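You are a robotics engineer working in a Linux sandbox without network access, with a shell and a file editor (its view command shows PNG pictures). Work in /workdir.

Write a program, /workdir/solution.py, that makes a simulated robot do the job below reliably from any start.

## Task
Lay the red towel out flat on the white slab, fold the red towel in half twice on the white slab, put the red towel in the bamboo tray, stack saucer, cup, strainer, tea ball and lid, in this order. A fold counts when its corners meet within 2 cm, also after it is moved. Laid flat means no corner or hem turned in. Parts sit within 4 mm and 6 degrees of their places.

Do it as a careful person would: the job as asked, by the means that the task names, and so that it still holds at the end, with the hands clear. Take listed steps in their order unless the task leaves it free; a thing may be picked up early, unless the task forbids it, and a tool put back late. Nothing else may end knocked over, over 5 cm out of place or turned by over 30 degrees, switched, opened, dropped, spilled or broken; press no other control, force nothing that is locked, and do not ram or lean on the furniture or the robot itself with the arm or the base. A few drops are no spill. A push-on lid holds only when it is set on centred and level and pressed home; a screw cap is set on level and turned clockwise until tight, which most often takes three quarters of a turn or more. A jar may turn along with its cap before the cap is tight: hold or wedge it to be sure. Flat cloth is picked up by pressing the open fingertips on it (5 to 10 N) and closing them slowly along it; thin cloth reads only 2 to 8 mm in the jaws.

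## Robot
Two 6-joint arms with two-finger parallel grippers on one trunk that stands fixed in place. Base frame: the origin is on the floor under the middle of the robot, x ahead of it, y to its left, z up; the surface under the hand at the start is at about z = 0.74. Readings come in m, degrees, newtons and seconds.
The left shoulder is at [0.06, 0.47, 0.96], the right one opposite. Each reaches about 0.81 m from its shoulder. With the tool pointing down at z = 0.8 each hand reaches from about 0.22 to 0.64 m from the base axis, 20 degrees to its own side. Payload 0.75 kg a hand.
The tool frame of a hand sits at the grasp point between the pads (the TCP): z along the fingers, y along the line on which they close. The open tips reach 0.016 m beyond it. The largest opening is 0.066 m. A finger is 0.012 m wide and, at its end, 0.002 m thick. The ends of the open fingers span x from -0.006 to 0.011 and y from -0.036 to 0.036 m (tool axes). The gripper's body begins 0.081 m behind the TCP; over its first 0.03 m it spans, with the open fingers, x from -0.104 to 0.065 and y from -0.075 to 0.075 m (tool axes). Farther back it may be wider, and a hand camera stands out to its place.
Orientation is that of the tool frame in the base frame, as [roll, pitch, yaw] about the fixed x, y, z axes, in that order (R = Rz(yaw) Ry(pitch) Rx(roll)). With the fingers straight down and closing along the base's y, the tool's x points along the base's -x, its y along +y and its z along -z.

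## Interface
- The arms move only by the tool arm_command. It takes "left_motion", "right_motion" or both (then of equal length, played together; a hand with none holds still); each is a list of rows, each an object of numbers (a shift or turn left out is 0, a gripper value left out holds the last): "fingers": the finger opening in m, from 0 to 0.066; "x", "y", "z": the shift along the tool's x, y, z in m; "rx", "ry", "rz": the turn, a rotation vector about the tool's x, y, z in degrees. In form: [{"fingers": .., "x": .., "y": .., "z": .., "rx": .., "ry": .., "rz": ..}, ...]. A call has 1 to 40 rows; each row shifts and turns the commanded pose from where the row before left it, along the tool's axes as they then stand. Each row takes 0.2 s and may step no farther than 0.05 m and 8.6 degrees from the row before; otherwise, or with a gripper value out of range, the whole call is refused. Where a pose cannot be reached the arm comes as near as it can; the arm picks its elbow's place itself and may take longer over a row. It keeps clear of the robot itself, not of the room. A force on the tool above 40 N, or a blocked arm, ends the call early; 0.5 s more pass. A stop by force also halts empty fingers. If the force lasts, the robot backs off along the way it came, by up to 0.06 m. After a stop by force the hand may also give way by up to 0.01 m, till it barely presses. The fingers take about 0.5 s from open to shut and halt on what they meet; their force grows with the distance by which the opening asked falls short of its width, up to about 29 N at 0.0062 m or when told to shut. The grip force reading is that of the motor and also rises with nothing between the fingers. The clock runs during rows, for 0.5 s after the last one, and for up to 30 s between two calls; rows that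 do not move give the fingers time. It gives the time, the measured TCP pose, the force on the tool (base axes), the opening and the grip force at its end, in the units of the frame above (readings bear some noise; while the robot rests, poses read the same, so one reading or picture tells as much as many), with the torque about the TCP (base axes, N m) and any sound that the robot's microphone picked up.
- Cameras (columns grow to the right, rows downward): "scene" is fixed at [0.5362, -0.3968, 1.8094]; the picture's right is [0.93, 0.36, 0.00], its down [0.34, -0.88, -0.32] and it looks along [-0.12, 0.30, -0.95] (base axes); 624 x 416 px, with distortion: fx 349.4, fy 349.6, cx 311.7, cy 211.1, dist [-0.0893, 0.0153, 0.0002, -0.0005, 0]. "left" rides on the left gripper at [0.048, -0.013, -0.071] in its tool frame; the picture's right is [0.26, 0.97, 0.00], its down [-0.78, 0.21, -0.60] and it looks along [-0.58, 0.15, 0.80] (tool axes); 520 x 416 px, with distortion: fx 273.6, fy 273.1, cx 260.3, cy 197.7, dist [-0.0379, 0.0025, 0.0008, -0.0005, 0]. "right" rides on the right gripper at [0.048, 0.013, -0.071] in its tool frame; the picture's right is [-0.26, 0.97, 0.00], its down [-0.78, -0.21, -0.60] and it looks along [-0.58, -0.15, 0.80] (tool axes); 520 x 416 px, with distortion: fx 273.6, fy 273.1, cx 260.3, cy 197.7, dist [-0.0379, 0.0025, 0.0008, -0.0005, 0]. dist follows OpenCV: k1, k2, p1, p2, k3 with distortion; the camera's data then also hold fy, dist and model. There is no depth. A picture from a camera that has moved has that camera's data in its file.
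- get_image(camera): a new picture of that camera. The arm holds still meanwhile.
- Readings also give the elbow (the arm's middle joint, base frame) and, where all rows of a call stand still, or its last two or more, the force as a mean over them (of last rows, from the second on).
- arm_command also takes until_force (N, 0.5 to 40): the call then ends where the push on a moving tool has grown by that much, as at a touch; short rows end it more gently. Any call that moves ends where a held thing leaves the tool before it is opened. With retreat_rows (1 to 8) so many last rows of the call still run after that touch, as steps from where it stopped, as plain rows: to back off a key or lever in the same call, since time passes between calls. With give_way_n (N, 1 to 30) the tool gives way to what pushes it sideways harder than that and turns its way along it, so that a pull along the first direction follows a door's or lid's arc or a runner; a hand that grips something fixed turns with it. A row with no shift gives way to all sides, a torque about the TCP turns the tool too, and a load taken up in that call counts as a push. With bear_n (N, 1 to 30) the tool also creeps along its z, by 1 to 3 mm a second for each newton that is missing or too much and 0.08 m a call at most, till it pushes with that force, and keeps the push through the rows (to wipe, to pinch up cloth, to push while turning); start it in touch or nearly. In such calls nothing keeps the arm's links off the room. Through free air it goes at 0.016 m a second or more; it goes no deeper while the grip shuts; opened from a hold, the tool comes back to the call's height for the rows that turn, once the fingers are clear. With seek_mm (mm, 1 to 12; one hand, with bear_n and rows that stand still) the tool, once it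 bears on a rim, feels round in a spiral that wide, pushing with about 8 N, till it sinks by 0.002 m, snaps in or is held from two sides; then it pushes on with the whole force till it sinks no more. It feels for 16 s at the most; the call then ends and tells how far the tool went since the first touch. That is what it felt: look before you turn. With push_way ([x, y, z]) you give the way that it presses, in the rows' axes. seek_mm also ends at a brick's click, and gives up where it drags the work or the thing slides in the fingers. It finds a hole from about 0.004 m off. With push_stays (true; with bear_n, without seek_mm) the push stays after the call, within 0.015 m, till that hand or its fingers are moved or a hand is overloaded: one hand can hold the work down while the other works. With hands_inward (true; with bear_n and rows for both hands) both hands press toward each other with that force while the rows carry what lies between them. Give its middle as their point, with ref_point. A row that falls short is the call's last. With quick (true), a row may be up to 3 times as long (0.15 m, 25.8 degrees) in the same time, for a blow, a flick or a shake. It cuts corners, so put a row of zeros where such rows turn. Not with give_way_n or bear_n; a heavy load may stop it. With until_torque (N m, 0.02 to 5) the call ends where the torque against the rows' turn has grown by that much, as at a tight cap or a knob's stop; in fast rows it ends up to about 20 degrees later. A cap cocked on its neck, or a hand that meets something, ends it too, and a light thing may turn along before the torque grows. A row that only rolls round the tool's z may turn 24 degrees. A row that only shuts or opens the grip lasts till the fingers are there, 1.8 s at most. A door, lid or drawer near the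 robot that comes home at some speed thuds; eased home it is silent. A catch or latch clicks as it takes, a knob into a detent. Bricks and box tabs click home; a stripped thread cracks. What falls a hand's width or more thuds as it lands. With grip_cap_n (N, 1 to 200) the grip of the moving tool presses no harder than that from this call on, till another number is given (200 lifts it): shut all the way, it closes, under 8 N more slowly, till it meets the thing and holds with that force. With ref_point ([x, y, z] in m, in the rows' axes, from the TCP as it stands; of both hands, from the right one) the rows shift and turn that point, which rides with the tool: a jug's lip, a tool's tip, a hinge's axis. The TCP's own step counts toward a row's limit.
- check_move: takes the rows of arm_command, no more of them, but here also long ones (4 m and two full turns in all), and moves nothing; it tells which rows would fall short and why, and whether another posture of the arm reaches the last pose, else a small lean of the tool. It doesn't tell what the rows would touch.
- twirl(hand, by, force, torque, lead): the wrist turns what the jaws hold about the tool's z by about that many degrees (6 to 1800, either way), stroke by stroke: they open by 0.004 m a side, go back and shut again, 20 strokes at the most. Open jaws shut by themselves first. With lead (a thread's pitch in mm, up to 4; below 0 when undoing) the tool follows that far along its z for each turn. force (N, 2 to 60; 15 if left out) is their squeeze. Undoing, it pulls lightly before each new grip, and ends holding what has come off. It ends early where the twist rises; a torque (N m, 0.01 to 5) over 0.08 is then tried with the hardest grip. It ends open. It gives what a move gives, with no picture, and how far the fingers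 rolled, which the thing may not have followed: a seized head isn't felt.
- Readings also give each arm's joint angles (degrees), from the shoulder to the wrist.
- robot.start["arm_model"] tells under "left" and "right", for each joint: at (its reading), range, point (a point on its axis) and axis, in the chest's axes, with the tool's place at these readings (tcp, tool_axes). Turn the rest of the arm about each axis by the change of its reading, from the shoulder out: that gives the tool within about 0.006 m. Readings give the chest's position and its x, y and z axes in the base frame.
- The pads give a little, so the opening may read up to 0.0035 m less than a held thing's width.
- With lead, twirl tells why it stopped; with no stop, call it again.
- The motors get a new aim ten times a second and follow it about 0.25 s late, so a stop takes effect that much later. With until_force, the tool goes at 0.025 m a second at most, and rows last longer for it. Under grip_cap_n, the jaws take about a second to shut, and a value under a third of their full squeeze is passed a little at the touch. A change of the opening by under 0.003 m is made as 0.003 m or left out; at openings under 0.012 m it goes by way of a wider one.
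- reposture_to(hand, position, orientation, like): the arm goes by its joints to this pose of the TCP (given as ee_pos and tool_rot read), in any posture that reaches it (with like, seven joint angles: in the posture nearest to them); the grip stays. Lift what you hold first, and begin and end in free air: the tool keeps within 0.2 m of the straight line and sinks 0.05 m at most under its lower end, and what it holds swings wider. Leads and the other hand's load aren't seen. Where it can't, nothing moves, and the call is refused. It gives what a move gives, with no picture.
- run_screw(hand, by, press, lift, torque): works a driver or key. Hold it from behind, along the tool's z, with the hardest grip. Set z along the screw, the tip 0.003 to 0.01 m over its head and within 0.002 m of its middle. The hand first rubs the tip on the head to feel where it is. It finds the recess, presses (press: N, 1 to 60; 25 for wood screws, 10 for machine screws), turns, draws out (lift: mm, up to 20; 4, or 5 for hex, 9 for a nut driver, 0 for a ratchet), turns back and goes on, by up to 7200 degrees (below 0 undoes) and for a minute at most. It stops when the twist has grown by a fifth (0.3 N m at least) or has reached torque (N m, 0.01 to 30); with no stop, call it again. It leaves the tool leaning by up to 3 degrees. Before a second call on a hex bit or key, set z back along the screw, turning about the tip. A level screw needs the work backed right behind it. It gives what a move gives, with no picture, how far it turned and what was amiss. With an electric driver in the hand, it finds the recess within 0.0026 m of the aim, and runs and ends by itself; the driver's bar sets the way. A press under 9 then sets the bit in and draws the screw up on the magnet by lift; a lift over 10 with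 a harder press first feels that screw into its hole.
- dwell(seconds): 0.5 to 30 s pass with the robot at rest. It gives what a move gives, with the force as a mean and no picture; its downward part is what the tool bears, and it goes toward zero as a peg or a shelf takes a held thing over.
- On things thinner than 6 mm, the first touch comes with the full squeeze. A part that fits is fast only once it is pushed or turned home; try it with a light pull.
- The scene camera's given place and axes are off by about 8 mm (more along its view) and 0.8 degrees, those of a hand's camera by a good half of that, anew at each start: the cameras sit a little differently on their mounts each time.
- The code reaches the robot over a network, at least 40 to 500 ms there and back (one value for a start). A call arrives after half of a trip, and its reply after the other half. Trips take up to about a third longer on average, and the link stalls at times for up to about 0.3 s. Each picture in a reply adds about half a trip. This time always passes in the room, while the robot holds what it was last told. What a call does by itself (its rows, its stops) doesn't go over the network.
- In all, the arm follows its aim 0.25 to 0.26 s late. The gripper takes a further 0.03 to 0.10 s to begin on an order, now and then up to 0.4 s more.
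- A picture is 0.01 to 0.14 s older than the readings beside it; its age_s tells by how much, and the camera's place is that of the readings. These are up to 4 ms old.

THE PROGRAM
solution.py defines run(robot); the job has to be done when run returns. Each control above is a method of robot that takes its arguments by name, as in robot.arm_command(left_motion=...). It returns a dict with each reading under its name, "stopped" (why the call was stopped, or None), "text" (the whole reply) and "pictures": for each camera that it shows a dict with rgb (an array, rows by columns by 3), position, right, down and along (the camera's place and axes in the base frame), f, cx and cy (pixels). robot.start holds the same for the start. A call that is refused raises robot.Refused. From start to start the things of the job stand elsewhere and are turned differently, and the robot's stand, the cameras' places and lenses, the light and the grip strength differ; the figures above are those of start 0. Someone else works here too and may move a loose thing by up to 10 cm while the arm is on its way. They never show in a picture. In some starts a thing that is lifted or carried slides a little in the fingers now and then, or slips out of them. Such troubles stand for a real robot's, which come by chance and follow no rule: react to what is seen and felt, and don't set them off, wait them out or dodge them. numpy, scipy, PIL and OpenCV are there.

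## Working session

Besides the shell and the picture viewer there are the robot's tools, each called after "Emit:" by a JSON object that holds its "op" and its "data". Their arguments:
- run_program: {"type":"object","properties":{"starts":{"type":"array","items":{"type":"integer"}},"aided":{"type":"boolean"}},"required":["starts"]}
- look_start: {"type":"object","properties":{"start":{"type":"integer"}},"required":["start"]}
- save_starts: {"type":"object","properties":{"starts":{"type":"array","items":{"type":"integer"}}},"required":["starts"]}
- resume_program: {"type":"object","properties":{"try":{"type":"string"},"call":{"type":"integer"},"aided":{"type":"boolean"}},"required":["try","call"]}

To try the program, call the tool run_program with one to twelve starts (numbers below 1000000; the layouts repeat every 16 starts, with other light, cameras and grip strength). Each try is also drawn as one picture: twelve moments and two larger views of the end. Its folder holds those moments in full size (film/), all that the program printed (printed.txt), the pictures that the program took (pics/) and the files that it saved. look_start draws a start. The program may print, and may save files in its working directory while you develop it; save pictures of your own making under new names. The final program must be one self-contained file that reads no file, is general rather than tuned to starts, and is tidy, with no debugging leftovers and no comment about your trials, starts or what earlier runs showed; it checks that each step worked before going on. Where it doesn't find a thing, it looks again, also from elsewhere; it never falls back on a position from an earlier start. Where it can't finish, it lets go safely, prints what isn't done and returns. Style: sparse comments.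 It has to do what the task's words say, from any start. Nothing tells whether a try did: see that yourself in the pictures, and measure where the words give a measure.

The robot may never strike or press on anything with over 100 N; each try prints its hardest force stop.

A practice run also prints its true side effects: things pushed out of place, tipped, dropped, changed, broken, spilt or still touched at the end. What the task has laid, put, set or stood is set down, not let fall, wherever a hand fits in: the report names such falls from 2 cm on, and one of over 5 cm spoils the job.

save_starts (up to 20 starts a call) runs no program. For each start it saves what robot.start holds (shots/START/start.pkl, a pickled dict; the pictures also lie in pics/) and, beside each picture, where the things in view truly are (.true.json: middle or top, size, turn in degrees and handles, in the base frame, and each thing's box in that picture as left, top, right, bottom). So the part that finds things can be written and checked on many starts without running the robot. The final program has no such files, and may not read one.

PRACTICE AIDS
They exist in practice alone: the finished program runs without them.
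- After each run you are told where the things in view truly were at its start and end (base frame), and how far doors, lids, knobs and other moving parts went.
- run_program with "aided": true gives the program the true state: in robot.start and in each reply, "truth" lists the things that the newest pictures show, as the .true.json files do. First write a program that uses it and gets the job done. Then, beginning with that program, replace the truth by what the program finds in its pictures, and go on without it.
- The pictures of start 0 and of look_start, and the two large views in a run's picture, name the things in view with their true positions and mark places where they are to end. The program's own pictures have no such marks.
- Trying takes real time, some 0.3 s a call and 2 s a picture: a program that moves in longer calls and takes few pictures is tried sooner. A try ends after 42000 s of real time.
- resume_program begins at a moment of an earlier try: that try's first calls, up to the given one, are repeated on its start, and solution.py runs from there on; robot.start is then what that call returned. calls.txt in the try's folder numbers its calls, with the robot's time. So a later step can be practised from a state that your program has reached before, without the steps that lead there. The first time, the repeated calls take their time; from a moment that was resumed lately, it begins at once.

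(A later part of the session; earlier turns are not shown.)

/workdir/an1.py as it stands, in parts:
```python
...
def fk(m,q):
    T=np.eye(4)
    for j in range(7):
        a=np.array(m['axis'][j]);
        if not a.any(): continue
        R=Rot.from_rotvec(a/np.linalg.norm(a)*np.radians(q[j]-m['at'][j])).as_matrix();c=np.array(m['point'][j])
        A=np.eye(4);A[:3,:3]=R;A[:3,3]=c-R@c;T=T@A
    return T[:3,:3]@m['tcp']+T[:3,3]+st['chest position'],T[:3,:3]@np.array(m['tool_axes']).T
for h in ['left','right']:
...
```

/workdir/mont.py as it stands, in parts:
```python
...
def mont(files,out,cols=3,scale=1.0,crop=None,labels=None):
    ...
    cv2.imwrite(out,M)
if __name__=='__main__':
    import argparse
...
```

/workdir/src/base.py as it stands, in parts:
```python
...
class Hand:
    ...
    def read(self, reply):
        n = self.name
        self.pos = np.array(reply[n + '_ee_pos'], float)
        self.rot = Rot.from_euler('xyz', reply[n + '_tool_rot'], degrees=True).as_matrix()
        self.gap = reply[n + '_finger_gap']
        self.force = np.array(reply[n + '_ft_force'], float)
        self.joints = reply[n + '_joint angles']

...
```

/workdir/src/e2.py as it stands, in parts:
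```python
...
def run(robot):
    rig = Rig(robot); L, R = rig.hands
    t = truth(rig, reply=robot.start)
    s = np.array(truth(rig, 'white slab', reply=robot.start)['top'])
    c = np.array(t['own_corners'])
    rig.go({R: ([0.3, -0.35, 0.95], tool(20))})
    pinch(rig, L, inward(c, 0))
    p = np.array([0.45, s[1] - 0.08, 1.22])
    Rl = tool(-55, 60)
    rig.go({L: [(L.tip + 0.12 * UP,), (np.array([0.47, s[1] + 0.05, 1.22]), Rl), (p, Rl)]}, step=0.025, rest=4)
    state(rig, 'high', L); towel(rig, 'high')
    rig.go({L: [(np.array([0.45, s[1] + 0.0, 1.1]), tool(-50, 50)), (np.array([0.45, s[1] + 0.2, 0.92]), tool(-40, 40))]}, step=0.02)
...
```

```bash
cd /workdir; cat > an2.py <<'EOF'
import pickle,numpy as np,sys,cv2,json
from scipy import optimize,ndimage
from scipy.spatial.transform import Rotation as Rot
np.set_printoptions(precision=1,suppress=True,linewidth=200)
def Ry(a): c,s=np.cos(a),np.sin(a); return np.array([[c,0,s],[0,1,0],[-s,0,c]])
def Rz(a): c,s=np.cos(a),np.sin(a); return np.array([[c,-s,0],[s,c,0],[0,0,1]])
def canon(q,h):
    s=-1 if h=='left' else 1
    return np.radians([s*q[0],q[1],q[3],s*q[4],q[5],s*q[6]])
def fk(a,h):
    S=np.array([0.06,0.47 if h=='left' else -0.47,0.96])
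    A=Rz(a[0])@Ry(a[1]);B=A@Ry(a[2]);R=B@Rz(a[3])@Ry(a[4])@Rz(a[5])
    return S+A@[0.0595,0,0.3]+B@[0,0,0.3]+0.2*R[:,2],R
def edges(pic):
    rgb=cv2.GaussianBlur(pic['rgb'].astype(np.float32),(0,0),1.0)
    r,g,b=rgb[...,0],rgb[...,1],rgb[...,2]
    f=b
    gx,gy=cv2.Sobel(f,cv2.CV_32F,1,0)/8,cv2.Sobel(f,cv2.CV_32F,0,1)/8
    m=np.hypot(gx,gy)
    ys,xs=np.nonzero(m>8)
    n=np.c_[gx[ys,xs],gy[ys,xs]]/m[ys,xs][:,None]
    S=lambda im,d: ndimage.map_coordinates(im,[ys+d*n[:,1],xs+d*n[:,0]],order=1,mode='nearest')
    a,c,m0=S(m,-1),S(m,1),m[ys,xs]
    ok=(m0>=a)&(m0>c)
    off=0.5*(a-c)/np.minimum(a-2*m0+c,-1e-6)
    w=[S(k,3.5) for k in (r,g,b)];o=[S(k,-3.5) for k in (r,g,b)]
    ok&=(w[2]>110)&(w[0]/w[2]<1.25)
    q=o[0]/o[2]/(w[0]/w[2]);qq=o[0]/o[1]/(w[0]/w[1])
    ok&=(q>1.4)&(q<2.6)&(qq>1.2)&(qq<1.7)&(o[1]/o[2]/(w[1]/w[2])>1.15)&(o[0]>60)
    ok&=(xs>4)&(ys>4)&(xs<f.shape[1]-5)&(ys<f.shape[0]-5)
    P=np.c_[xs,ys]+off[:,None]*n
    K=np.array([[pic['f'],0,pic['cx']],[0,pic['fy'],pic['cy']],[0,0,1]])
    U=cv2.undistortPoints(P[ok].reshape(-1,1,2),K,pic['dist']).reshape(-1,2)
    return np.c_[U,np.ones(len(U))],n[ok],P[ok]
def cam(pic): 
    M=np.array([pic['right'],pic['down'],pic['along']]).T
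    u,_,v=np.linalg.svd(M); return np.array(pic['position']),u@v
def lines(s):
    x,y=s[0],s[1];c=np.array([[x-.2,y-.25,.74],[x+.2,y-.25,.74],[x+.2,y+.25,.74],[x-.2,y+.25,.74]])
    return [(c[i],c[(i+1)%4]) for i in range(4)]
def resid(p,R,U,ln):
    out=[]
    for a,b in ln:
        n=R.T@np.cross(a-p,b-p);n=-n/np.hypot(n[0],n[1])
        d=U@R.T;t=(0.74-p[2])/d[:,2];X=p+t[:,None]*d
        s=(X-a)@(b-a)/((b-a)@(b-a))
        out.append((U@n,n[:2],(s>-0.15)&(s<1.15)&(t>0)))
    return out
def assoc(p,R,U,N,ln,gate):
    rs=resid(p,R,U,ln)
    D=np.array([np.where((N@n>0.93)&ins,np.abs(r),9) for r,n,ins in rs])
    k=D.argmin(0);return np.where(D.min(0)<gate,k,-1)
def res(p,R,U,k,ln):
    rs=np.array([r[0] for r in resid(p,R,U,ln)]);i=np.nonzero(k>=0)[0]
    return rs[k[i],i]
if __name__=='__main__':
  for run in sys.argv[1:]:
    L=pickle.load(open(run+'/log.pkl','rb'))
    s=[t for t in L[0]['truth'] if t['name']=='white slab'][0]['top'];ln=lines(s)
    out=[]
    for i,d in enumerate(L):
        pic=d['pic'];U,N,P=edges(pic);p0,R0=cam(pic);x=np.zeros(6)
        T=lambda x:(p0+x[:3],Rot.from_rotvec(x[3:]).as_matrix()@R0)
        for gate,w in [(0.15,100),(0.08,30),(0.03,5),(0.01,1),(0.004,1)]:
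            k=assoc(*T(x),U,N,ln,gate)
            x=optimize.least_squares(lambda x:np.r_[res(*T(x),U,k,ln)*pic['f'],x[:3]/0.02*w**.5*.3,x[3:]/0.05*.3],x,loss='soft_l1').x
        cnt=np.bincount(k[k>=0],minlength=4);r=res(*T(x),U,k,ln)*pic['f']
        h=d['cam'];out.append((h,U,N,k,p0,R0,d['read']))
        if (cnt>12).sum()<3: continue
        if h=='scene': print(h,cnt,x[:3]*1000,np.degrees(x[3:]),r.std().round(2));continue
        pos=np.array(d['read'][h+'_ee_pos']);rot=Rot.from_euler('xyz',d['read'][h+'_tool_rot'],degrees=True).as_matrix()
        tip=pos+0.016*rot[:,2];dt=x[:3]+Rot.from_rotvec(x[3:]).apply(tip-p0)-(tip-p0)
        print(i,h,cnt,'q',np.degrees(canon(d['read'][h+'_joint angles'],h)).round(0),'dcam',x[:3]*1000,'dtip',dt*1000,'rot(tool)',np.degrees(rot.T@x[3:]),r.std().round(2))
    pickle.dump((out,ln),open(run+'/edges.pkl','wb'))
EOF
python3 an2.py runs/005_start0 runs/005_start3 runs/005_start22
```

```text
scene [ 84 135  27  61] [ 5.  -8.7 -3. ] [-0.7  1.2 -0.1] 0.17
1 left [  1 158 137 270] q [-45.  -9.  94.  -0.  96. -15.] dcam [-1.1  0.5 -7.5] dtip [ 1.1 -1.8 -5.9] rot(tool) [-0.2 -1.9  1.3] 0.06
2 left [ 57 152 136 356] q [-63.  11.  69.   0. 100. -52.] dcam [-3.2  0.1 -7.4] dtip [-0.9 -2.8 -6.2] rot(tool) [ 0.9 -1.7  1.3] 0.08
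3 left [ 24 144  92 177] q [-63.  45.  18.   0. 117. -72.] dcam [-4.8 -0.4 -6.4] dtip [-2.3 -3.1 -5.7] rot(tool) [ 1.4 -1.2  1.1] 0.1
4 left [104 178 168  90] q [-25.   9.  73.  -0.  99.  55.] dcam [ 1.6 -0.8 -6.5] dtip [ 2.9 -1.8 -5.7] rot(tool) [-1.5 -0.6  1.3] 0.14
5 left [ 86 137  96 155] q [-24.  45.  17.  -0. 118. 100.] dcam [ 1.6 -4.1 -1.4] dtip [ 4.  -4.8 -1.4] rot(tool) [-2.1  0.7  1.1] 0.13
6 left [ 66 174 105 178] q [-25.  47.  14.  -0. 119. 103.] dcam [  1.6  -5.3 -12.3] dtip [  0.5  -4.2 -12.7] rot(tool) [0.4 0.3 1. ] 0.16
7 left [  0  99 156 249] q [-42.   4.  86.  -8. 102. -34.] dcam [-5.1  1.8 -8.8] dtip [-1.8 -0.4 -8. ] rot(tool) [ 0.4 -2.   1.2] 0.07
8 left [ 29 128 172   0] q [-58.  10.  87.   7.  77. -51.] dcam [ 17.2 -12.7  11.9] dtip [ 15.2 -13.4  10.3] rot(tool) [0.3 1.4 0.5] 0.14
10 left [ 57 244  68   0] q [-58.  37.  64.  14.  63. -44.] dcam [ 23.4 -43.6   8.8] dtip [ 20.7 -37.5   5.1] rot(tool) [-2.4  3.2 -1.7] 0.27
12 left [121 240   0 152] q [-48.  57.  15.  16.  89.  97.] dcam [ 1.2 -7.9 -1.4] dtip [ 2.1 -8.2 -1.2] rot(tool) [-1.3  0.5  1.4] 0.14
13 left [ 91 174  54 330] q [-69.  -1.  90.  -8.  77. -61.] dcam [-3.6 -1.8 -7. ] dtip [-1.4 -4.6 -5.2] rot(tool) [ 1.1 -1.4  1.5] 0.07
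14 left [ 32 203  51 310] q [-80.  29.  73.  -5.  63. -92.] dcam [-6.3 -1.4 -6.2] dtip [-4.1 -4.6 -5.1] rot(tool) [ 1.6 -0.6  1.6] 0.09
15 left [131  91  99 336] q [ -74.   33.   30.   -6.  101. -120.] dcam [-6.9 -3.  -4.6] dtip [-4.5 -5.5 -4.4] rot(tool) [1.6 0.1 1.2] 0.09
16 right [134 164   0 270] q [ 45. -10.  94.   1.  95.  15.] dcam [10.  10.6  9.9] dtip [11.2  7.7 10.2] rot(tool) [ 0.5 -0.2  2.7] 0.1
17 right [123 166  55 346] q [ 63.  11.  68.   0. 100.  53.] dcam [-1.2 10.8 -3.3] dtip [ 1.4  8.1 -1.6] rot(tool) [ 0.5 -1.8  2.7] 0.08
18 right [152 182 124 201] q [ 63.  46.  15.   0. 119.  72.] dcam [-0.5  9.9 -3.9] dtip [ 0.8  7.1 -2.5] rot(tool) [ 0.  -1.6  3. ] 0.13
19 right [141 221  50 113] q [ 24.   9.  72.   1.  99. -57.] dcam [-5.8  6.1 -2.2] dtip [-0.7  5.1 -1.4] rot(tool) [ 1.9 -0.4  2.7] 0.12
20 right [134 167  27  28] q [  24.   46.   14.    1.  119. -101.] dcam [-8.2  3.1 -0.3] dtip [-3.1  4.6 -0.2] rot(tool) [1.6 0.5 3. ] 0.16
21 right [118 164   5  66] q [  25.   47.   15.    1.  118. -104.] dcam [-7.2  2.5 -1. ] dtip [-2.7  4.2 -1.1] rot(tool) [1.4 0.5 2.9] 0.14
22 right [130 140   0 275] q [ 41.   3.  87.   8. 103.  32.] dcam [-0.2  9.2 -3.9] dtip [ 2.7  5.8 -2.8] rot(tool) [ 0.9 -1.7  2.8] 0.09
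23 right [121 173  59   0] q [57.  8. 88. -7. 77. 49.] dcam [ 0.1  8.9 -2.6] dtip [ 2.3  6.8 -0.6] rot(tool) [ 0.3 -1.8  2.3] 0.07
25 right [ 51 192 151   0] q [ 57.  36.  66. -13.  62.  42.] dcam [-2.6  9.8 -2.2] dtip [-0.3  7.8  0.1] rot(tool) [ 0.5 -1.8  2.2] 0.08
27 right [  0 216 118  43] q [ 47.  57.  16. -15.  89. -99.] dcam [-6.1  2.2 -3.8] dtip [-3.1  5.  -2.1] rot(tool) [1.5 0.3 2.4] 0.09
28 right [ 99 188  21 333] q [67. -3. 91.  8. 79. 59.] dcam [-1.2 10.  -1.6] dtip [ 1.1  7.6 -0.8] rot(tool) [ 0.2 -1.7  2.4] 0.09
29 right [ 61 174  14 307] q [80. 26. 77.  6. 62. 90.] dcam [-0.9  8.5 -2.1] dtip [ 0.1  6.7 -1.7] rot(tool) [-0.3 -1.2  2.2] 0.09
30 right [112 107 134 310] q [ 74.  32.  32.   7. 102. 118.] dcam [ 1.7  7.5 -2.6] dtip [ 1.   5.8 -2.5] rot(tool) [-0.4 -0.8  2.8] 0.13
scene [135 169  26 128] [-1.1 -3.6 -1.3] [-0.3 -0.7  0.2] 0.09
1 left [  5 200  65 242] q [-45.  -9.  94.   0.  96. -15.] dcam [ 7.1 -6.6 -1.2] dtip [11.1 -4.9  0.9] rot(tool) [-1.9 -1.9 -0.7] 0.07
2 left [ 44 181  65 220] q [-63.  11.  68.   1. 100. -53.] dcam [ 7.5 -4.6 -0.4] dtip [11.4 -3.8  2.1] rot(tool) [-0.5 -2.7 -0.9] 0.06
3 left [ 88 172  76 149] q [-63.  45.  18.   0. 117. -72.] dcam [ 5.3 -1.9 -0.4] dtip [ 8.4 -0.5  1.8] rot(tool) [ 0.4 -2.5 -1.6] 0.08
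4 left [159 225  42   9] q [-25.   9.  72.  -0. 100.  56.] dcam [  0.9 -13.1   1.3] dtip [  4.  -10.4   0.7] rot(tool) [-1.7  1.3 -1. ] 0.08
5 left [163 108  11 146] q [-24.  47.  13.  -0. 120. 100.] dcam [ -6.9 -14.    2. ] dtip [ -3.9 -12.1   0.4] rot(tool) [ 0.   1.9 -1.7] 0.07
6 left [155 123  11 156] q [-25.  47.  13.  -0. 119. 103.] dcam [ -7.5 -13.9   2. ] dtip [ -4.5 -12.1   0.4] rot(tool) [ 0.1  1.9 -1.7] 0.07
7 left [  0 143  61 249] q [-42.   4.  86.  -8. 103. -35.] dcam [ -3.9  -3.3 -15.7] dtip [  3.1  -0.7 -13. ] rot(tool) [-1.8 -4.1 -1.1] 0.08
12 left [290 246   0 142] q [-48.  56.  16.  16.  89.  95.] dcam [-12.4 -12.8   1.5] dtip [ -9.1 -12.    1.4] rot(tool) [-0.5  1.8 -0.6] 0.09
13 left [ 65 224  37 336] q [-70.   0.  89.  -7.  77. -65.] dcam [ 7.6 -3.2 -0.6] dtip [11.3 -3.   1.5] rot(tool) [ 0.  -2.4  0.1] 0.07
15 left [176 119  44 316] q [ -74.   41.   16.   -6.  107. -122.] dcam [ 2.6  3.8 -1.6] dtip [ 5.2  4.4 -0.8] rot(tool) [ 1.8 -1.6 -1.4] 0.09
16 right [231 218   3 276] q [ 44. -10.  94.   0.  95.  14.] dcam [11.9 -2.6 -7.6] dtip [ 9.5 -1.6 -8.7] rot(tool) [-1.7  1.   0.7] 0.09
17 right [190 231  66 364] q [ 63.  11.  68.  -0. 100.  53.] dcam [ 9.3 -7.8 -9.3] dtip [  6.6  -7.6 -10.8] rot(tool) [-0.7  1.6  0.6] 0.08
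18 right [184 217   0 213] q [ 63.  46.  15.   0. 119.  72.] dcam [  8.9 -10.7  -8.5] dtip [  6.1 -10.5  -9.9] rot(tool) [0.1 1.8 0. ] 0.08
19 right [265 211  14  68] q [ 24.   9.  72.   1.  99. -56.] dcam [  6.8   4.4 -12.7] dtip [  6.2   7.2 -11.3] rot(tool) [-1.  -1.8  0.6] 0.08
20 right [129 161  23 100] q [  24.   46.   15.    1.  119. -100.] dcam [  6.3   6.7 -15.4] dtip [  4.    9.7 -13.2] rot(tool) [-0.1 -2.5  0. ] 0.08
21 right [ 85 173  24  89] q [  25.   47.   14.    1.  119. -104.] dcam [  5.3   6.7 -15.1] dtip [  2.9   9.7 -12.9] rot(tool) [ 0.  -2.5 -0. ] 0.09
22 right [236 213   0 255] q [ 42.   4.  86.   8. 103.  34.] dcam [ 8.7 -6.6 -8.5] dtip [ 5.6 -5.3 -9.4] rot(tool) [-1.3  1.6  0.3] 0.07
27 right [  0 211  48  82] q [ 48.  56.  14. -15.  90. -97.] dcam [  4.1   5.7 -12.4] dtip [  2.    8.6 -10.9] rot(tool) [ 0.4 -2.3  1.2] 0.08
28 right [ 80 227  28 339] q [69. -1. 89.  8. 78. 62.] dcam [ 8.9 -4.1 -9.5] dtip [  6.1  -4.5 -11. ] rot(tool) [-0.4  1.6  1.3] 0.08
29 right [ 50 218   1 317] q [80. 30. 71.  6. 64. 93.] dcam [ 8.6 -6.3 -9.4] dtip [  5.   -7.5 -10.9] rot(tool) [0.7 1.7 1.7] 0.09
30 right [182 167  56 322] q [ 74.  38.  21.   7. 106. 121.] dcam [  4.1 -11.4 -10.8] dtip [  0.4 -11.5 -11.6] rot(tool) [1.6 1.5 0.4] 0.08
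scene [146 191  34 127] [5.7 4.7 0.7] [0.  0.1 0.5] 0.07
1 left [  0 159  28 236] q [-45.  -9.  94.   0.  96. -15.] dcam [ 0.7 -4.5  4. ] dtip [ 0.5 -1.7  3.5] rot(tool) [ 1.3  0.2 -5. ] 0.07
2 left [ 97 145  37 331] q [-63.  12.  68.   0. 101. -53.] dcam [-2.3 -4.4 -1.5] dtip [-3.4 -1.7 -2. ] rot(tool) [ 1.1  0.2 -5. ] 0.06
3 left [134 136  41 267] q [-63.  46.  16.   0. 118. -72.] dcam [-0.7 -4.4 -0.7] dtip [-3.  -2.2 -1.4] rot(tool) [ 1.   0.5 -4.8] 0.08
4 left [148 150  55   3] q [-24.   9.  72.   0.  99.  56.] dcam [-4.8 -2.4 -2.6] dtip [-0.6 -1.4 -2. ] rot(tool) [-0.  -0.6 -5. ] 0.08
5 left [144 151  76 143] q [-24.  46.  14.  -0. 119. 100.] dcam [-3.9  0.4 -2.2] dtip [ 0.7 -1.5 -1.8] rot(tool) [-0.5 -0.2 -4.8] 0.08
6 left [125 180  90 158] q [-25.  46.  18.  -0. 116. 103.] dcam [-4.9  1.  -3. ] dtip [-0.4 -1.  -2.8] rot(tool) [-0.5 -0.1 -4.9] 0.09
7 left [  0 101  38 222] q [-42.   4.  87.  -8. 102. -34.] dcam [-2.8 -4.4 -3.4] dtip [-3.2 -1.9 -3.2] rot(tool) [ 1.1 -0.3 -4.9] 0.06
8 left [  3 121  70  63] q [-58.  10.  87.   8.  77. -52.] dcam [-1.7 -5.6 -1.3] dtip [-2.8 -2.7 -2. ] rot(tool) [ 1.1  0.2 -5.2] 0.07
10 left [107 171 107   0] q [-57.  37.  65.  14.  63. -44.] dcam [-1.9 -5.3 -1.8] dtip [-2.  -2.  -2.5] rot(tool) [ 1.   0.  -5.3] 0.08
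12 left [235 200   0 126] q [-48.  56.  17.  16.  89.  96.] dcam [-4.2  0.4 -3.6] dtip [-0.7 -2.8 -1.6] rot(tool) [-0.4 -0.2 -5.1] 0.08
13 left [ 41 192  31 271] q [-69.  -1.  89.  -7.  78. -64.] dcam [-2.1 -5.   0.2] dtip [-3.7 -2.5 -1. ] rot(tool) [ 1.1  0.3 -5.2] 0.08
14 left [ 10 139  21 318] q [-80.  30.  71.  -5.  64. -93.] dcam [-1.1 -4.4 -0.3] dtip [-4.3 -2.5 -1.6] rot(tool) [ 0.9  0.7 -5.3] 0.09
15 left [217  54  35 301] q [ -74.   38.   21.   -6.  105. -121.] dcam [-0.4 -1.7 -0.1] dtip [-4.6 -1.8 -1. ] rot(tool) [ 0.6  1.  -4.9] 0.09
16 right [192 172   0 287] q [ 45. -10.  94.   0.  95.  15.] dcam [23.5  4.  44.3] dtip [15.6  3.6 40.4] rot(tool) [-3.3  4.2  2. ] 0.09
17 right [187 155  22 320] q [ 63.  11.  68.   0. 101.  53.] dcam [-6.   5.2  2. ] dtip [-7.1  4.5  1.4] rot(tool) [-0.6  0.5  1.8] 0.1
18 right [172 158  78 309] q [ 63.  46.  15.  -0. 118.  72.] dcam [-4.1  5.9  1.3] dtip [-5.1  5.4  0.9] rot(tool) [-0.4  0.4  1.6] 0.09
19 right [266 177  32  91] q [ 24.   9.  73.   1.  98. -56.] dcam [-5.5 -4.5  2.3] dtip [-5.5 -3.8  2.7] rot(tool) [-1.1 -0.7  1.8] 0.09
20 right [146 200   0 133] q [  24.   46.   15.    1.  118. -102.] dcam [ 8.3 -8.2 -0.1] dtip [ 6.7 -7.2  0.9] rot(tool) [-1.3 -1.4  1.5] 0.08
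21 right [125 212   0 127] q [  25.   48.   13.    1.  119. -105.] dcam [14.3 -7.9 -1.5] dtip [11.7 -6.9 -0.3] rot(tool) [-1.7 -1.8  1.5] 0.09
22 right [205 137   0 269] q [ 41.   3.  88.   8. 102.  31.] dcam [-1.9  6.   8.3] dtip [-3.7  5.7  7.9] rot(tool) [-1.   0.8  1.8] 0.07
23 right [259 165  30  97] q [57.  7. 90. -7. 75. 48.] dcam [-7.7  3.7  0.4] dtip [-8.5  2.9 -0.2] rot(tool) [-0.7  0.3  2.1] 0.07
24 right [252 211  26   0] q [48. 36. 55. -0. 89. 37.] dcam [-7.5  1.6  1.3] dtip [-8.2  1.5  1. ] rot(tool) [-1.   0.1  1.8] 0.08
25 right [ 88 181 119   0] q [ 57.  36.  67. -13.  62.  42.] dcam [-7.4  0.9 -0.5] dtip [-7.9 -0.1 -1.3] rot(tool) [-0.7  0.3  2.2] 0.1
27 right [  0 213  29  80] q [  47.   55.   18.  -15.   87. -101.] dcam [ 2.6 -8.3  0.9] dtip [ 2.  -7.2  1.4] rot(tool) [-0.6 -0.9  1.9] 0.08
28 right [ 76 192   9 289] q [67. -5. 93.  8. 79. 56.] dcam [-5.4  4.9  5. ] dtip [-6.6  3.9  4.2] rot(tool) [-0.6  0.5  2.2] 0.08
29 right [ 72 136   0 248] q [80. 24. 81.  6. 61. 87.] dcam [-2.3  5.5  2.2] dtip [-3.6  4.   1.6] rot(tool) [-0.2  0.2  2.4] 0.08
30 right [171  80  73 295] q [ 74.  27.  40.   7.  98. 115.] dcam [0.9 8.1 2.4] dtip [-0.8  7.3  2.1] rot(tool) [0.1 0.2 1.9] 0.09
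```

```bash
cd /workdir; cat > an3.py <<'EOF'
from an2 import *
def chain(a,h):
    S=np.array([0.06,0.47 if h=='left' else -0.47,0.96])
    A0=Rz(a[0]);A=A0@Ry(a[1]);B=A@Ry(a[2]);C=B@Rz(a[3]);D=C@Ry(a[4]);R=D@Rz(a[5])
    E=S+A@[0.0595,0,0.3];W=E+B@[0,0,0.3];P=W+0.2*R[:,2]
    return [S,S,E,W,W,W],[A0[:,2],A[:,1],B[:,1],C[:,2],D[:,1],R[:,2]],P,R
def grav(a,h):
    pts,ax,P,R=chain(a,h);S,E,W=pts[0],pts[2],pts[3]
    ms=[(1,0.79,S+0.7*(E-S)),(2,0.32,E+0.33*(W-E)),(3,0.41,E+0.85*(W-E)),(4,0.115,W+0.25*(P-W)),(5,0.6,W+0.45*(P-W)-0.01*R[:,0])]
    return np.array([sum(np.cross(c-pts[j],[0,0,-9.81*m])@ax[j] for k,m,c in ms if k>=j) for j in range(6)])
if __name__=='__main__':
 for run in sys.argv[1:]:
  out,ln=pickle.load(open(run+'/edges.pkl','rb'))
  for h in ['left','right']:
    D=[]
    for hh,U,N,k,p0,R0,rd in out:
        if hh!=h: continue
        a=canon(rd[h+'_joint angles'],h)
        pos=np.array(rd[h+'_ee_pos']);rot=Rot.from_euler('xyz',rd[h+'_tool_rot'],degrees=True).as_matrix()
        D.append([U,N,k,a,rot.T@(p0-pos),rot.T@R0,grav(a,h),pos,rot])
    for mode in ['off','off+cam','off+cam+grav']:
        sig=np.r_[[0.03]*6,[0.003]*3,[0.005]*3,[0.01]*6]
        if mode=='off': sig[6:]=1e-6
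        if mode=='off+cam': sig[12:]=1e-6
        def T(x,d):
            p,R=fk(d[3]+x[:6]+x[12:18]*d[6],h);pn,Rn=fk(d[3],h)
            p=p+d[7]-pn;R=R@Rn.T@d[8]
            return p+R@(d[4]+x[6:9]),R@Rot.from_rotvec(x[9:12]).as_matrix()@d[5]
        def f(z):
            x=z*sig
            return np.concatenate([res(*T(x,d),d[0][::4],d[2][::4],ln)*273 for d in D]+[z])
        z=optimize.least_squares(f,np.zeros(18),loss='soft_l1').x;x=z*sig
        print(run,h,mode,'off',np.degrees(x[:6]),'cam',x[6:9]*1000,np.degrees(x[9:12]),'deg/Nm',np.degrees(x[12:]).round(2).tolist())
        print('   rms px',np.array([np.sqrt(np.mean(res(*T(x,d),d[0],d[2],ln)**2))*273 if (d[2]>=0).any() else 0 for d in D]))
EOF
python3 an3.py runs/005_start0 runs/005_start3 runs/005_start22
```

```text
runs/005_start0 left off off [-0.7 -0.2  1.   0.7 -2.1  0.6] cam [0. 0. 0.] [-0.  0. -0.] deg/Nm [0.0, 0.0, -0.0, -0.0, -0.0, -0.0]
   rms px [0.2 0.3 0.7 0.4 2.2 8.  0.9 0.3 0.7 1.6 2.  0.6 0.8 1.2 0.6]
runs/005_start0 left off+cam off [-0.6 -0.1 -0.1  0.6 -1.1  0.9] cam [0.4 3.6 6. ] [ 0.4 -0.2 -0.1] deg/Nm [-0.0, 0.0, -0.0, -0.0, -0.0, 0.0]
   rms px [0.3 0.3 0.2 0.4 3.3 6.8 0.3 0.3 0.4 1.8 0.5 0.5 0.6 0.2 0.4]
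runs/005_start0 left off+cam+grav off [-0.7 -0.6  1.6  0.6 -1.6  0.8] cam [-0.1  3.   4.4] [ 0.3 -0.1 -0.1] deg/Nm [-0.0, 0.03, -0.27, -0.03, -0.52, 0.03]
   rms px [0.2 0.3 0.2 0.4 3.5 6.6 0.3 0.3 0.4 1.7 0.4 0.4 0.3 0.4 0.2]
runs/005_start0 right off off [ 0.6  1.1 -2.  -1.1  0.3  3.2] cam [-0. -0. -0.] [ 0. -0. -0.] deg/Nm [-0.0, -0.0, 0.0, -0.0, 0.0, 0.0]
   rms px [0.9 1.  2.1 2.7 4.5 3.9 0.6 1.2 7.9 1.4 1.7 3.9 0.6 1.  1.4]
runs/005_start0 right off+cam off [ 0.5  0.2 -0.2 -0.7 -0.8  3. ] cam [-0.8  2.5  1.5] [ 0.5 -0.6  0. ] deg/Nm [-0.0, 0.0, 0.0, -0.0, 0.0, 0.0]
   rms px [0.3 0.3 0.3 0.2 0.5 0.3 0.2 0.3 8.7 0.8 0.4 0.6 0.4 0.4 0.3]
runs/005_start0 right off+cam+grav off [ 0.6 -0.3  0.3 -0.8 -1.   3. ] cam [-1.2  3.1  1.5] [ 0.6 -0.5  0. ] deg/Nm [0.0, 0.04, -0.04, -0.53, 0.11, 0.02]
   rms px [0.3 0.3 0.2 0.2 0.4 0.3 0.2 0.3 8.6 0.5 0.4 0.5 0.4 0.5 0.2]
runs/005_start3 left off off [-0.3  2.  -5.   2.   2.4 -1.1] cam [-0. -0. -0.] [ 0. -0.  0.] deg/Nm [0.0, -0.0, 0.0, 0.0, 0.0, 0.0]
   rms px [1.8 3.6 6.  4.3 3.7 4.1 3.1 1.3 0.6 2.1 1.5 8.1 2.  1.4 1.9]
runs/005_start3 left off+cam off [-1.2  0.1 -0.3  2.4 -0.5 -1.6] cam [-10.    1.2  -1. ] [ 0.4 -0.3 -0. ] deg/Nm [0.0, 0.0, -0.0, 0.0, -0.0, 0.0]
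   rms px [0.2 0.3 0.2 0.4 0.2 0.2 0.2 0.2 0.3 0.4 0.4 0.3 0.5 0.3 0.3]
runs/005_start3 left off+cam+grav off [-1.2 -0.3  0.5  2.4 -0.7 -1.6] cam [-10.2   0.8  -0.5] [ 0.3 -0.2 -0.1] deg/Nm [-0.0, 0.02, -0.11, 0.5, -0.09, 0.09]
   rms px [0.2 0.2 0.2 0.3 0.1 0.2 0.2 0.1 0.2 0.6 0.4 0.3 0.3 0.2 0.2]
runs/005_start3 right off off [-0.8  1.3 -1.3  1.6  0.9  1.2] cam [-0. -0.  0.] [ 0. -0.  0.] deg/Nm [-0.0, -0.0, -0.0, -0.0, -0.0, -0.0]
   rms px [ 3.   3.3  3.4  5.7  7.7  7.1  2.5  2.3  1.3  3.8 10.4  2.4  2.2  2.8  3.7]
runs/005_start3 right off+cam off [-0.7  0.1 -0.5  2.   0.8  0.3] cam [-8.2 -7.6 11.6] [ 0.3 -0.1 -0. ] deg/Nm [0.0, -0.0, -0.0, 0.0, -0.0, -0.0]
   rms px [0.2 0.3 0.2 0.4 0.3 0.3 0.3 0.2 0.3 0.2 0.2 0.8 0.2 0.3 0.4]
runs/005_start3 right off+cam+grav off [-0.7  0.3  0.6  2.   0.5  0.3] cam [-8.1 -7.7 10.1] [ 0.3 -0.1 -0. ] deg/Nm [-0.0, -0.01, -0.23, 0.16, -0.17, -0.35]
   rms px [0.2 0.3 0.1 0.3 0.3 0.3 0.2 0.2 0.3 0.1 0.3 0.7 0.1 0.2 0.3]
runs/005_start22 left off off [-0.3 -0.2  1.  -0.5 -1.3 -5.1] cam [ 0. -0.  0.] [0. 0. 0.] deg/Nm [0.0, 0.0, -0.0, 0.0, -0.0, -0.0]
   rms px [0.6 1.2 1.1 0.9 1.8 2.4 0.5 0.6 0.5 0.7 0.6 1.4 1.  1.  0.7]
runs/005_start22 left off+cam off [-0.1  0.1 -0.1 -0.5 -0.5 -5. ] cam [1.4 2.1 1.2] [ 0.4  0.1 -0.1] deg/Nm [0.0, 0.0, -0.0, -0.0, 0.0, 0.0]
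   rms px [0.2 0.3 0.2 0.3 0.4 0.7 0.2 0.2 0.2 0.5 0.6 0.6 0.3 0.4 0.3]
runs/005_start22 left off+cam+grav off [-0.1 -0.8  0.6 -0.5 -0.7 -5.1] cam [0.5 1.4 2.9] [ 0.4  0.2 -0.1] deg/Nm [-0.0, 0.06, -0.03, 0.2, 0.31, 0.55]
   rms px [0.1 0.2 0.2 0.3 0.4 0.6 0.3 0.2 0.2 0.4 0.6 0.4 0.2 0.4 0.2]
runs/005_start22 right off off [-0.2 -0.3  0.4  1.  -0.2  1.2] cam [0. 0. 0.] [-0.  0. -0.] deg/Nm [0.0, 0.0, -0.0, 0.0, -0.0, -0.0]
   rms px [1.6 1.3 1.7 3.6 5.7 5.3 1.2 3.  1.5 1.4 5.4 2.6 1.1 2.1 2.5]
runs/005_start22 right off+cam off [-0.4  0.2  0.1  0.9 -0.   1.5] cam [ 6.8  4.  -3.3] [-0.4 -0.3  0. ] deg/Nm [-0.0, -0.0, 0.0, -0.0, 0.0, -0.0]
   rms px [0.2 0.1 0.2 0.4 0.2 0.2 0.2 0.2 0.1 0.2 0.4 0.5 0.1 0.2 0.2]
runs/005_start22 right off+cam+grav off [-0.4  0.6 -0.   0.9 -0.   1.5] cam [ 7.2  3.8 -4.4] [-0.4 -0.3  0. ] deg/Nm [-0.0, -0.03, -0.03, -0.42, -0.05, -0.21]
   rms px [0.1 0.1 0.2 0.3 0.2 0.2 0.2 0.2 0.2 0.1 0.4 0.5 0.1 0.1 0.3]
```

```bash
cd /workdir; cat > an4.py <<'EOF'
from an3 import *
np.set_printoptions(precision=2,suppress=True,linewidth=200)
def ik(p,R,h,near):
    S=np.array([0.06,0.47 if h=='left' else -0.47,0.96]);w=p-0.2*R[:,2]-S
    a0=np.arctan2(w[1],w[0]);r=np.hypot(w[0],w[1]);d=np.linalg.norm(w);L1=np.hypot(.0595,.3);b=np.arctan2(.0595,.3)
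    e=np.arccos(np.clip((d*d-L1*L1-.09)/(2*L1*.3),-1,1));a1=np.arctan2(r,w[2])-np.arctan2(.3*np.sin(e),L1+.3*np.cos(e))-b;a2=e+b
    M=(Rz(a0)@Ry(a1+a2)).T@R
    return np.array([a0,a1,a2,np.arctan2(M[1,2],M[0,2]),np.arccos(M[2,2]),np.arctan2(M[2,1],-M[2,0])])
for run,sl in [('runs/002_start0',0),('runs/005_start0',slice(0,5)),('runs/005_start3',slice(0,5)),('runs/005_start22',slice(0,5)),('runs/005_start0',slice(16,21)),('runs/005_start22',slice(16,21))]:
    if sl==0: continue
    M=pickle.load(open(run+'/moves.pkl','rb'));h='left' if sl.start==0 else 'right';prev=None
    for d in M[sl]:
        p,R,pos,rot,q,F=d[h];a=ik(p,R,h,0);m=ik(pos,rot,h,0)
        if prev is not None: print(run[-7:],h,'dq',np.degrees(a-prev).round(0),'lag',np.degrees(m-a),'g',grav(a,h)[1:5])
        prev=a
M=pickle.load(open('runs/005_start0/moves.pkl','rb'));print([l for l in M[5]['text'].split('\n') if ':' not in l or 'short' in l or 'allow' in l])
print([l for l in M[6]['text'].split('\n') if ':' not in l or 'short' in l or 'allow' in l])
EOF
python3 an4.py
python3 - <<'EOF'
import pickle,numpy as np,cv2,sys
sys.path.insert(0,'/workdir')
from an2 import *
from mont import mont
ims=[]
for run,h,i,dc,dr in [('005_start0','left',3,[0.4,3.6,6],[.4,-.2,-.1]),('005_start3','left',3,[-10,1.2,-1],[.4,-.3,0]),('005_start22','left',3,[1.4,2.1,1.2],[.4,.1,-.1]),('005_start0','right',19,[-.8,2.5,1.5],[.5,-.6,0]),('005_start3','right',19,[-8.2,-7.6,11.6],[.3,-.1,0]),('005_start22','right',19,[6.8,4,-3.3],[-.4,-.3,0])]:
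    d=pickle.load(open(f'/workdir/runs/{run}/log.pkl','rb'))[i];pic=d['pic'];rd=d['read']
    pos=np.array(rd[h+'_ee_pos']);rot=Rot.from_euler('xyz',rd[h+'_tool_rot'],degrees=True).as_matrix();p0,R0=cam(pic)
    c=rot.T@(p0-pos)+np.array(dc)/1000;Rc=Rot.from_rotvec(dr,degrees=True).as_matrix()@rot.T@R0
    print(run,h,(rot.T@(p0-pos))*1000,pic['f'],pic['cx'],pic['cy'])
    K=np.array([[pic['f'],0,pic['cx']],[0,pic['fy'],pic['cy']],[0,0,1]])
    X=np.array([[x,y,0.016] for y in (-.033,.033) for x in (-.006,0,.006)])
    uv=cv2.projectPoints((X-c)@Rc,np.zeros(3),np.zeros(3),K,pic['dist'])[0].reshape(-1,2)
    im=cv2.resize((255*(pic['rgb'][:,:,::-1]/255.)**.6).astype(np.uint8),None,fx=2,fy=2,interpolation=cv2.INTER_CUBIC)
    for u in uv: cv2.circle(im,tuple(np.int32(u*2+0.5+.5)),2,(0,0,255),-1)
    ims.append(im[160:480,220:880])
mont(ims,'/workdir/v/m.png',3)
EOF
```

```text
_start0 left dq [-40.  14. -18.  -0.   5. -10.] lag [ 0.28 -0.54  0.39 -0.14 -0.09  0.36] g [ 3.73  3.48 -0.02  0.06]
_start0 left dq [-18.  21. -26.   0.   5. -38.] lag [-0.06 -0.79  1.54  0.43 -0.69  0.32] g [ 5.79  3.42 -0.05  0.04]
_start0 left dq [ -0.  37. -56.   0.  20. -20.] lag [-0.19 -3.23  6.52  0.42 -3.1   0.5 ] g [ 8.18  2.99 -0.05  0.02]
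_start0 left dq [ 38. -40.  61.  -0. -21. 128.] lag [ 0.41  0.58  0.28 -0.18 -0.26  0.38] g [5.43 3.43 0.05 0.03]
_start3 left dq [-40.  14. -18.   0.   5. -10.] lag [ 0.04 -0.47  0.59  0.03 -0.21  0.04] g [ 3.73  3.48 -0.02  0.06]
_start3 left dq [-18.  21. -26.   0.   5. -38.] lag [-0.33 -0.69  0.93  0.65 -0.23 -0.01] g [ 5.79  3.42 -0.05  0.04]
_start3 left dq [ -0.  37. -56.   0.  20. -20.] lag [-0.22 -3.81  6.86  0.57 -3.12  1.34] g [ 8.18  2.99 -0.05  0.02]
_start3 left dq [ 38. -40.  61.  -0. -21. 128.] lag [ 0.61  1.12 -0.9  -0.03  0.36  1.41] g [5.43 3.43 0.05 0.03]
start22 left dq [-40.  14. -18.  -0.   5. -10.] lag [-0.08 -0.52  0.89  0.17 -0.22  0.13] g [ 3.73  3.48 -0.02  0.06]
start22 left dq [-18.  21. -26.   0.   5. -38.] lag [-0.18  0.02  0.11  0.49  0.01  0.11] g [ 5.79  3.42 -0.05  0.04]
start22 left dq [ -0.  37. -56.   0.  20. -20.] lag [-0.18 -2.05  2.85  0.62 -1.39  1.42] g [ 8.18  2.99 -0.05  0.02]
start22 left dq [ 38. -40.  61.  -0. -21. 128.] lag [ 0.83  1.12 -0.98  0.11  0.05  1.65] g [5.43 3.43 0.05 0.03]
_start0 right dq [ 40.  14. -18.  -0.   5.  10.] lag [-0.38 -0.94  1.3   0.53 -0.71 -0.14] g [3.73 3.48 0.02 0.06]
_start0 right dq [ 18.  21. -26.  -0.   5.  38.] lag [ 0.07 -0.88  0.86  0.17 -0.36 -0.21] g [5.79 3.42 0.05 0.04]
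_start0 right dq [  0.  37. -56.   0.  20.  20.] lag [ 0.1  -0.65  0.    0.15  0.59 -1.33] g [8.18 2.99 0.05 0.02]
_start0 right dq [ -38.  -40.   61.    0.  -21. -128.] lag [-1.18  0.68 -0.39  0.84  0.24 -1.95] g [ 5.43  3.43 -0.05  0.03]
start22 right dq [ 40.  14. -18.   0.   5.  10.] lag [-0.21 -1.03  1.11  0.43 -0.81  0.03] g [3.73 3.48 0.02 0.06]
start22 right dq [ 18.  21. -26.   0.   5.  38.] lag [ 0.02 -0.71  0.42 -0.04  0.01 -0.19] g [5.79 3.42 0.05 0.04]
start22 right dq [  0.  37. -56.   0.  20.  20.] lag [ 0.08 -2.75  4.21 -0.18 -1.93 -1.21] g [8.18 2.99 0.05 0.02]
start22 right dq [ -38.  -40.   61.   -0.  -21. -128.] lag [-1.01  0.38  0.73  0.7  -0.61 -1.11] g [ 5.43  3.43 -0.05  0.03]
['left hand out of reach, approached as far as the arm can: row 7 (row 7: the arm is stretched; short by 0.019 m and 6.0 degrees)', "left joints allow a turn about the tool's z of: [70.0, -270.0]"]
['left hand out of reach, approached as far as the arm can: row 1 (row 1: the arm is stretched; short by 0.011 m and 4.0 degrees)', "left joints allow a turn about the tool's z of: [70.0, -270.0]"]
005_start0 left [ 48.6 -13.4 -71.3] 273.6 260.3 197.7
005_start3 left [ 50.1 -14.2 -69.6] 273.6 260.3 197.7
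005_start22 left [ 48.3 -13.4 -68. ] 273.6 260.3 197.7
005_start0 right [ 48.3  13.3 -71.7] 273.6 260.3 197.7
005_start3 right [ 48.1  12.8 -71.6] 273.6 260.3 197.7
005_start22 right [ 48.4  12.7 -72.2] 273.6 260.3 197.7
```

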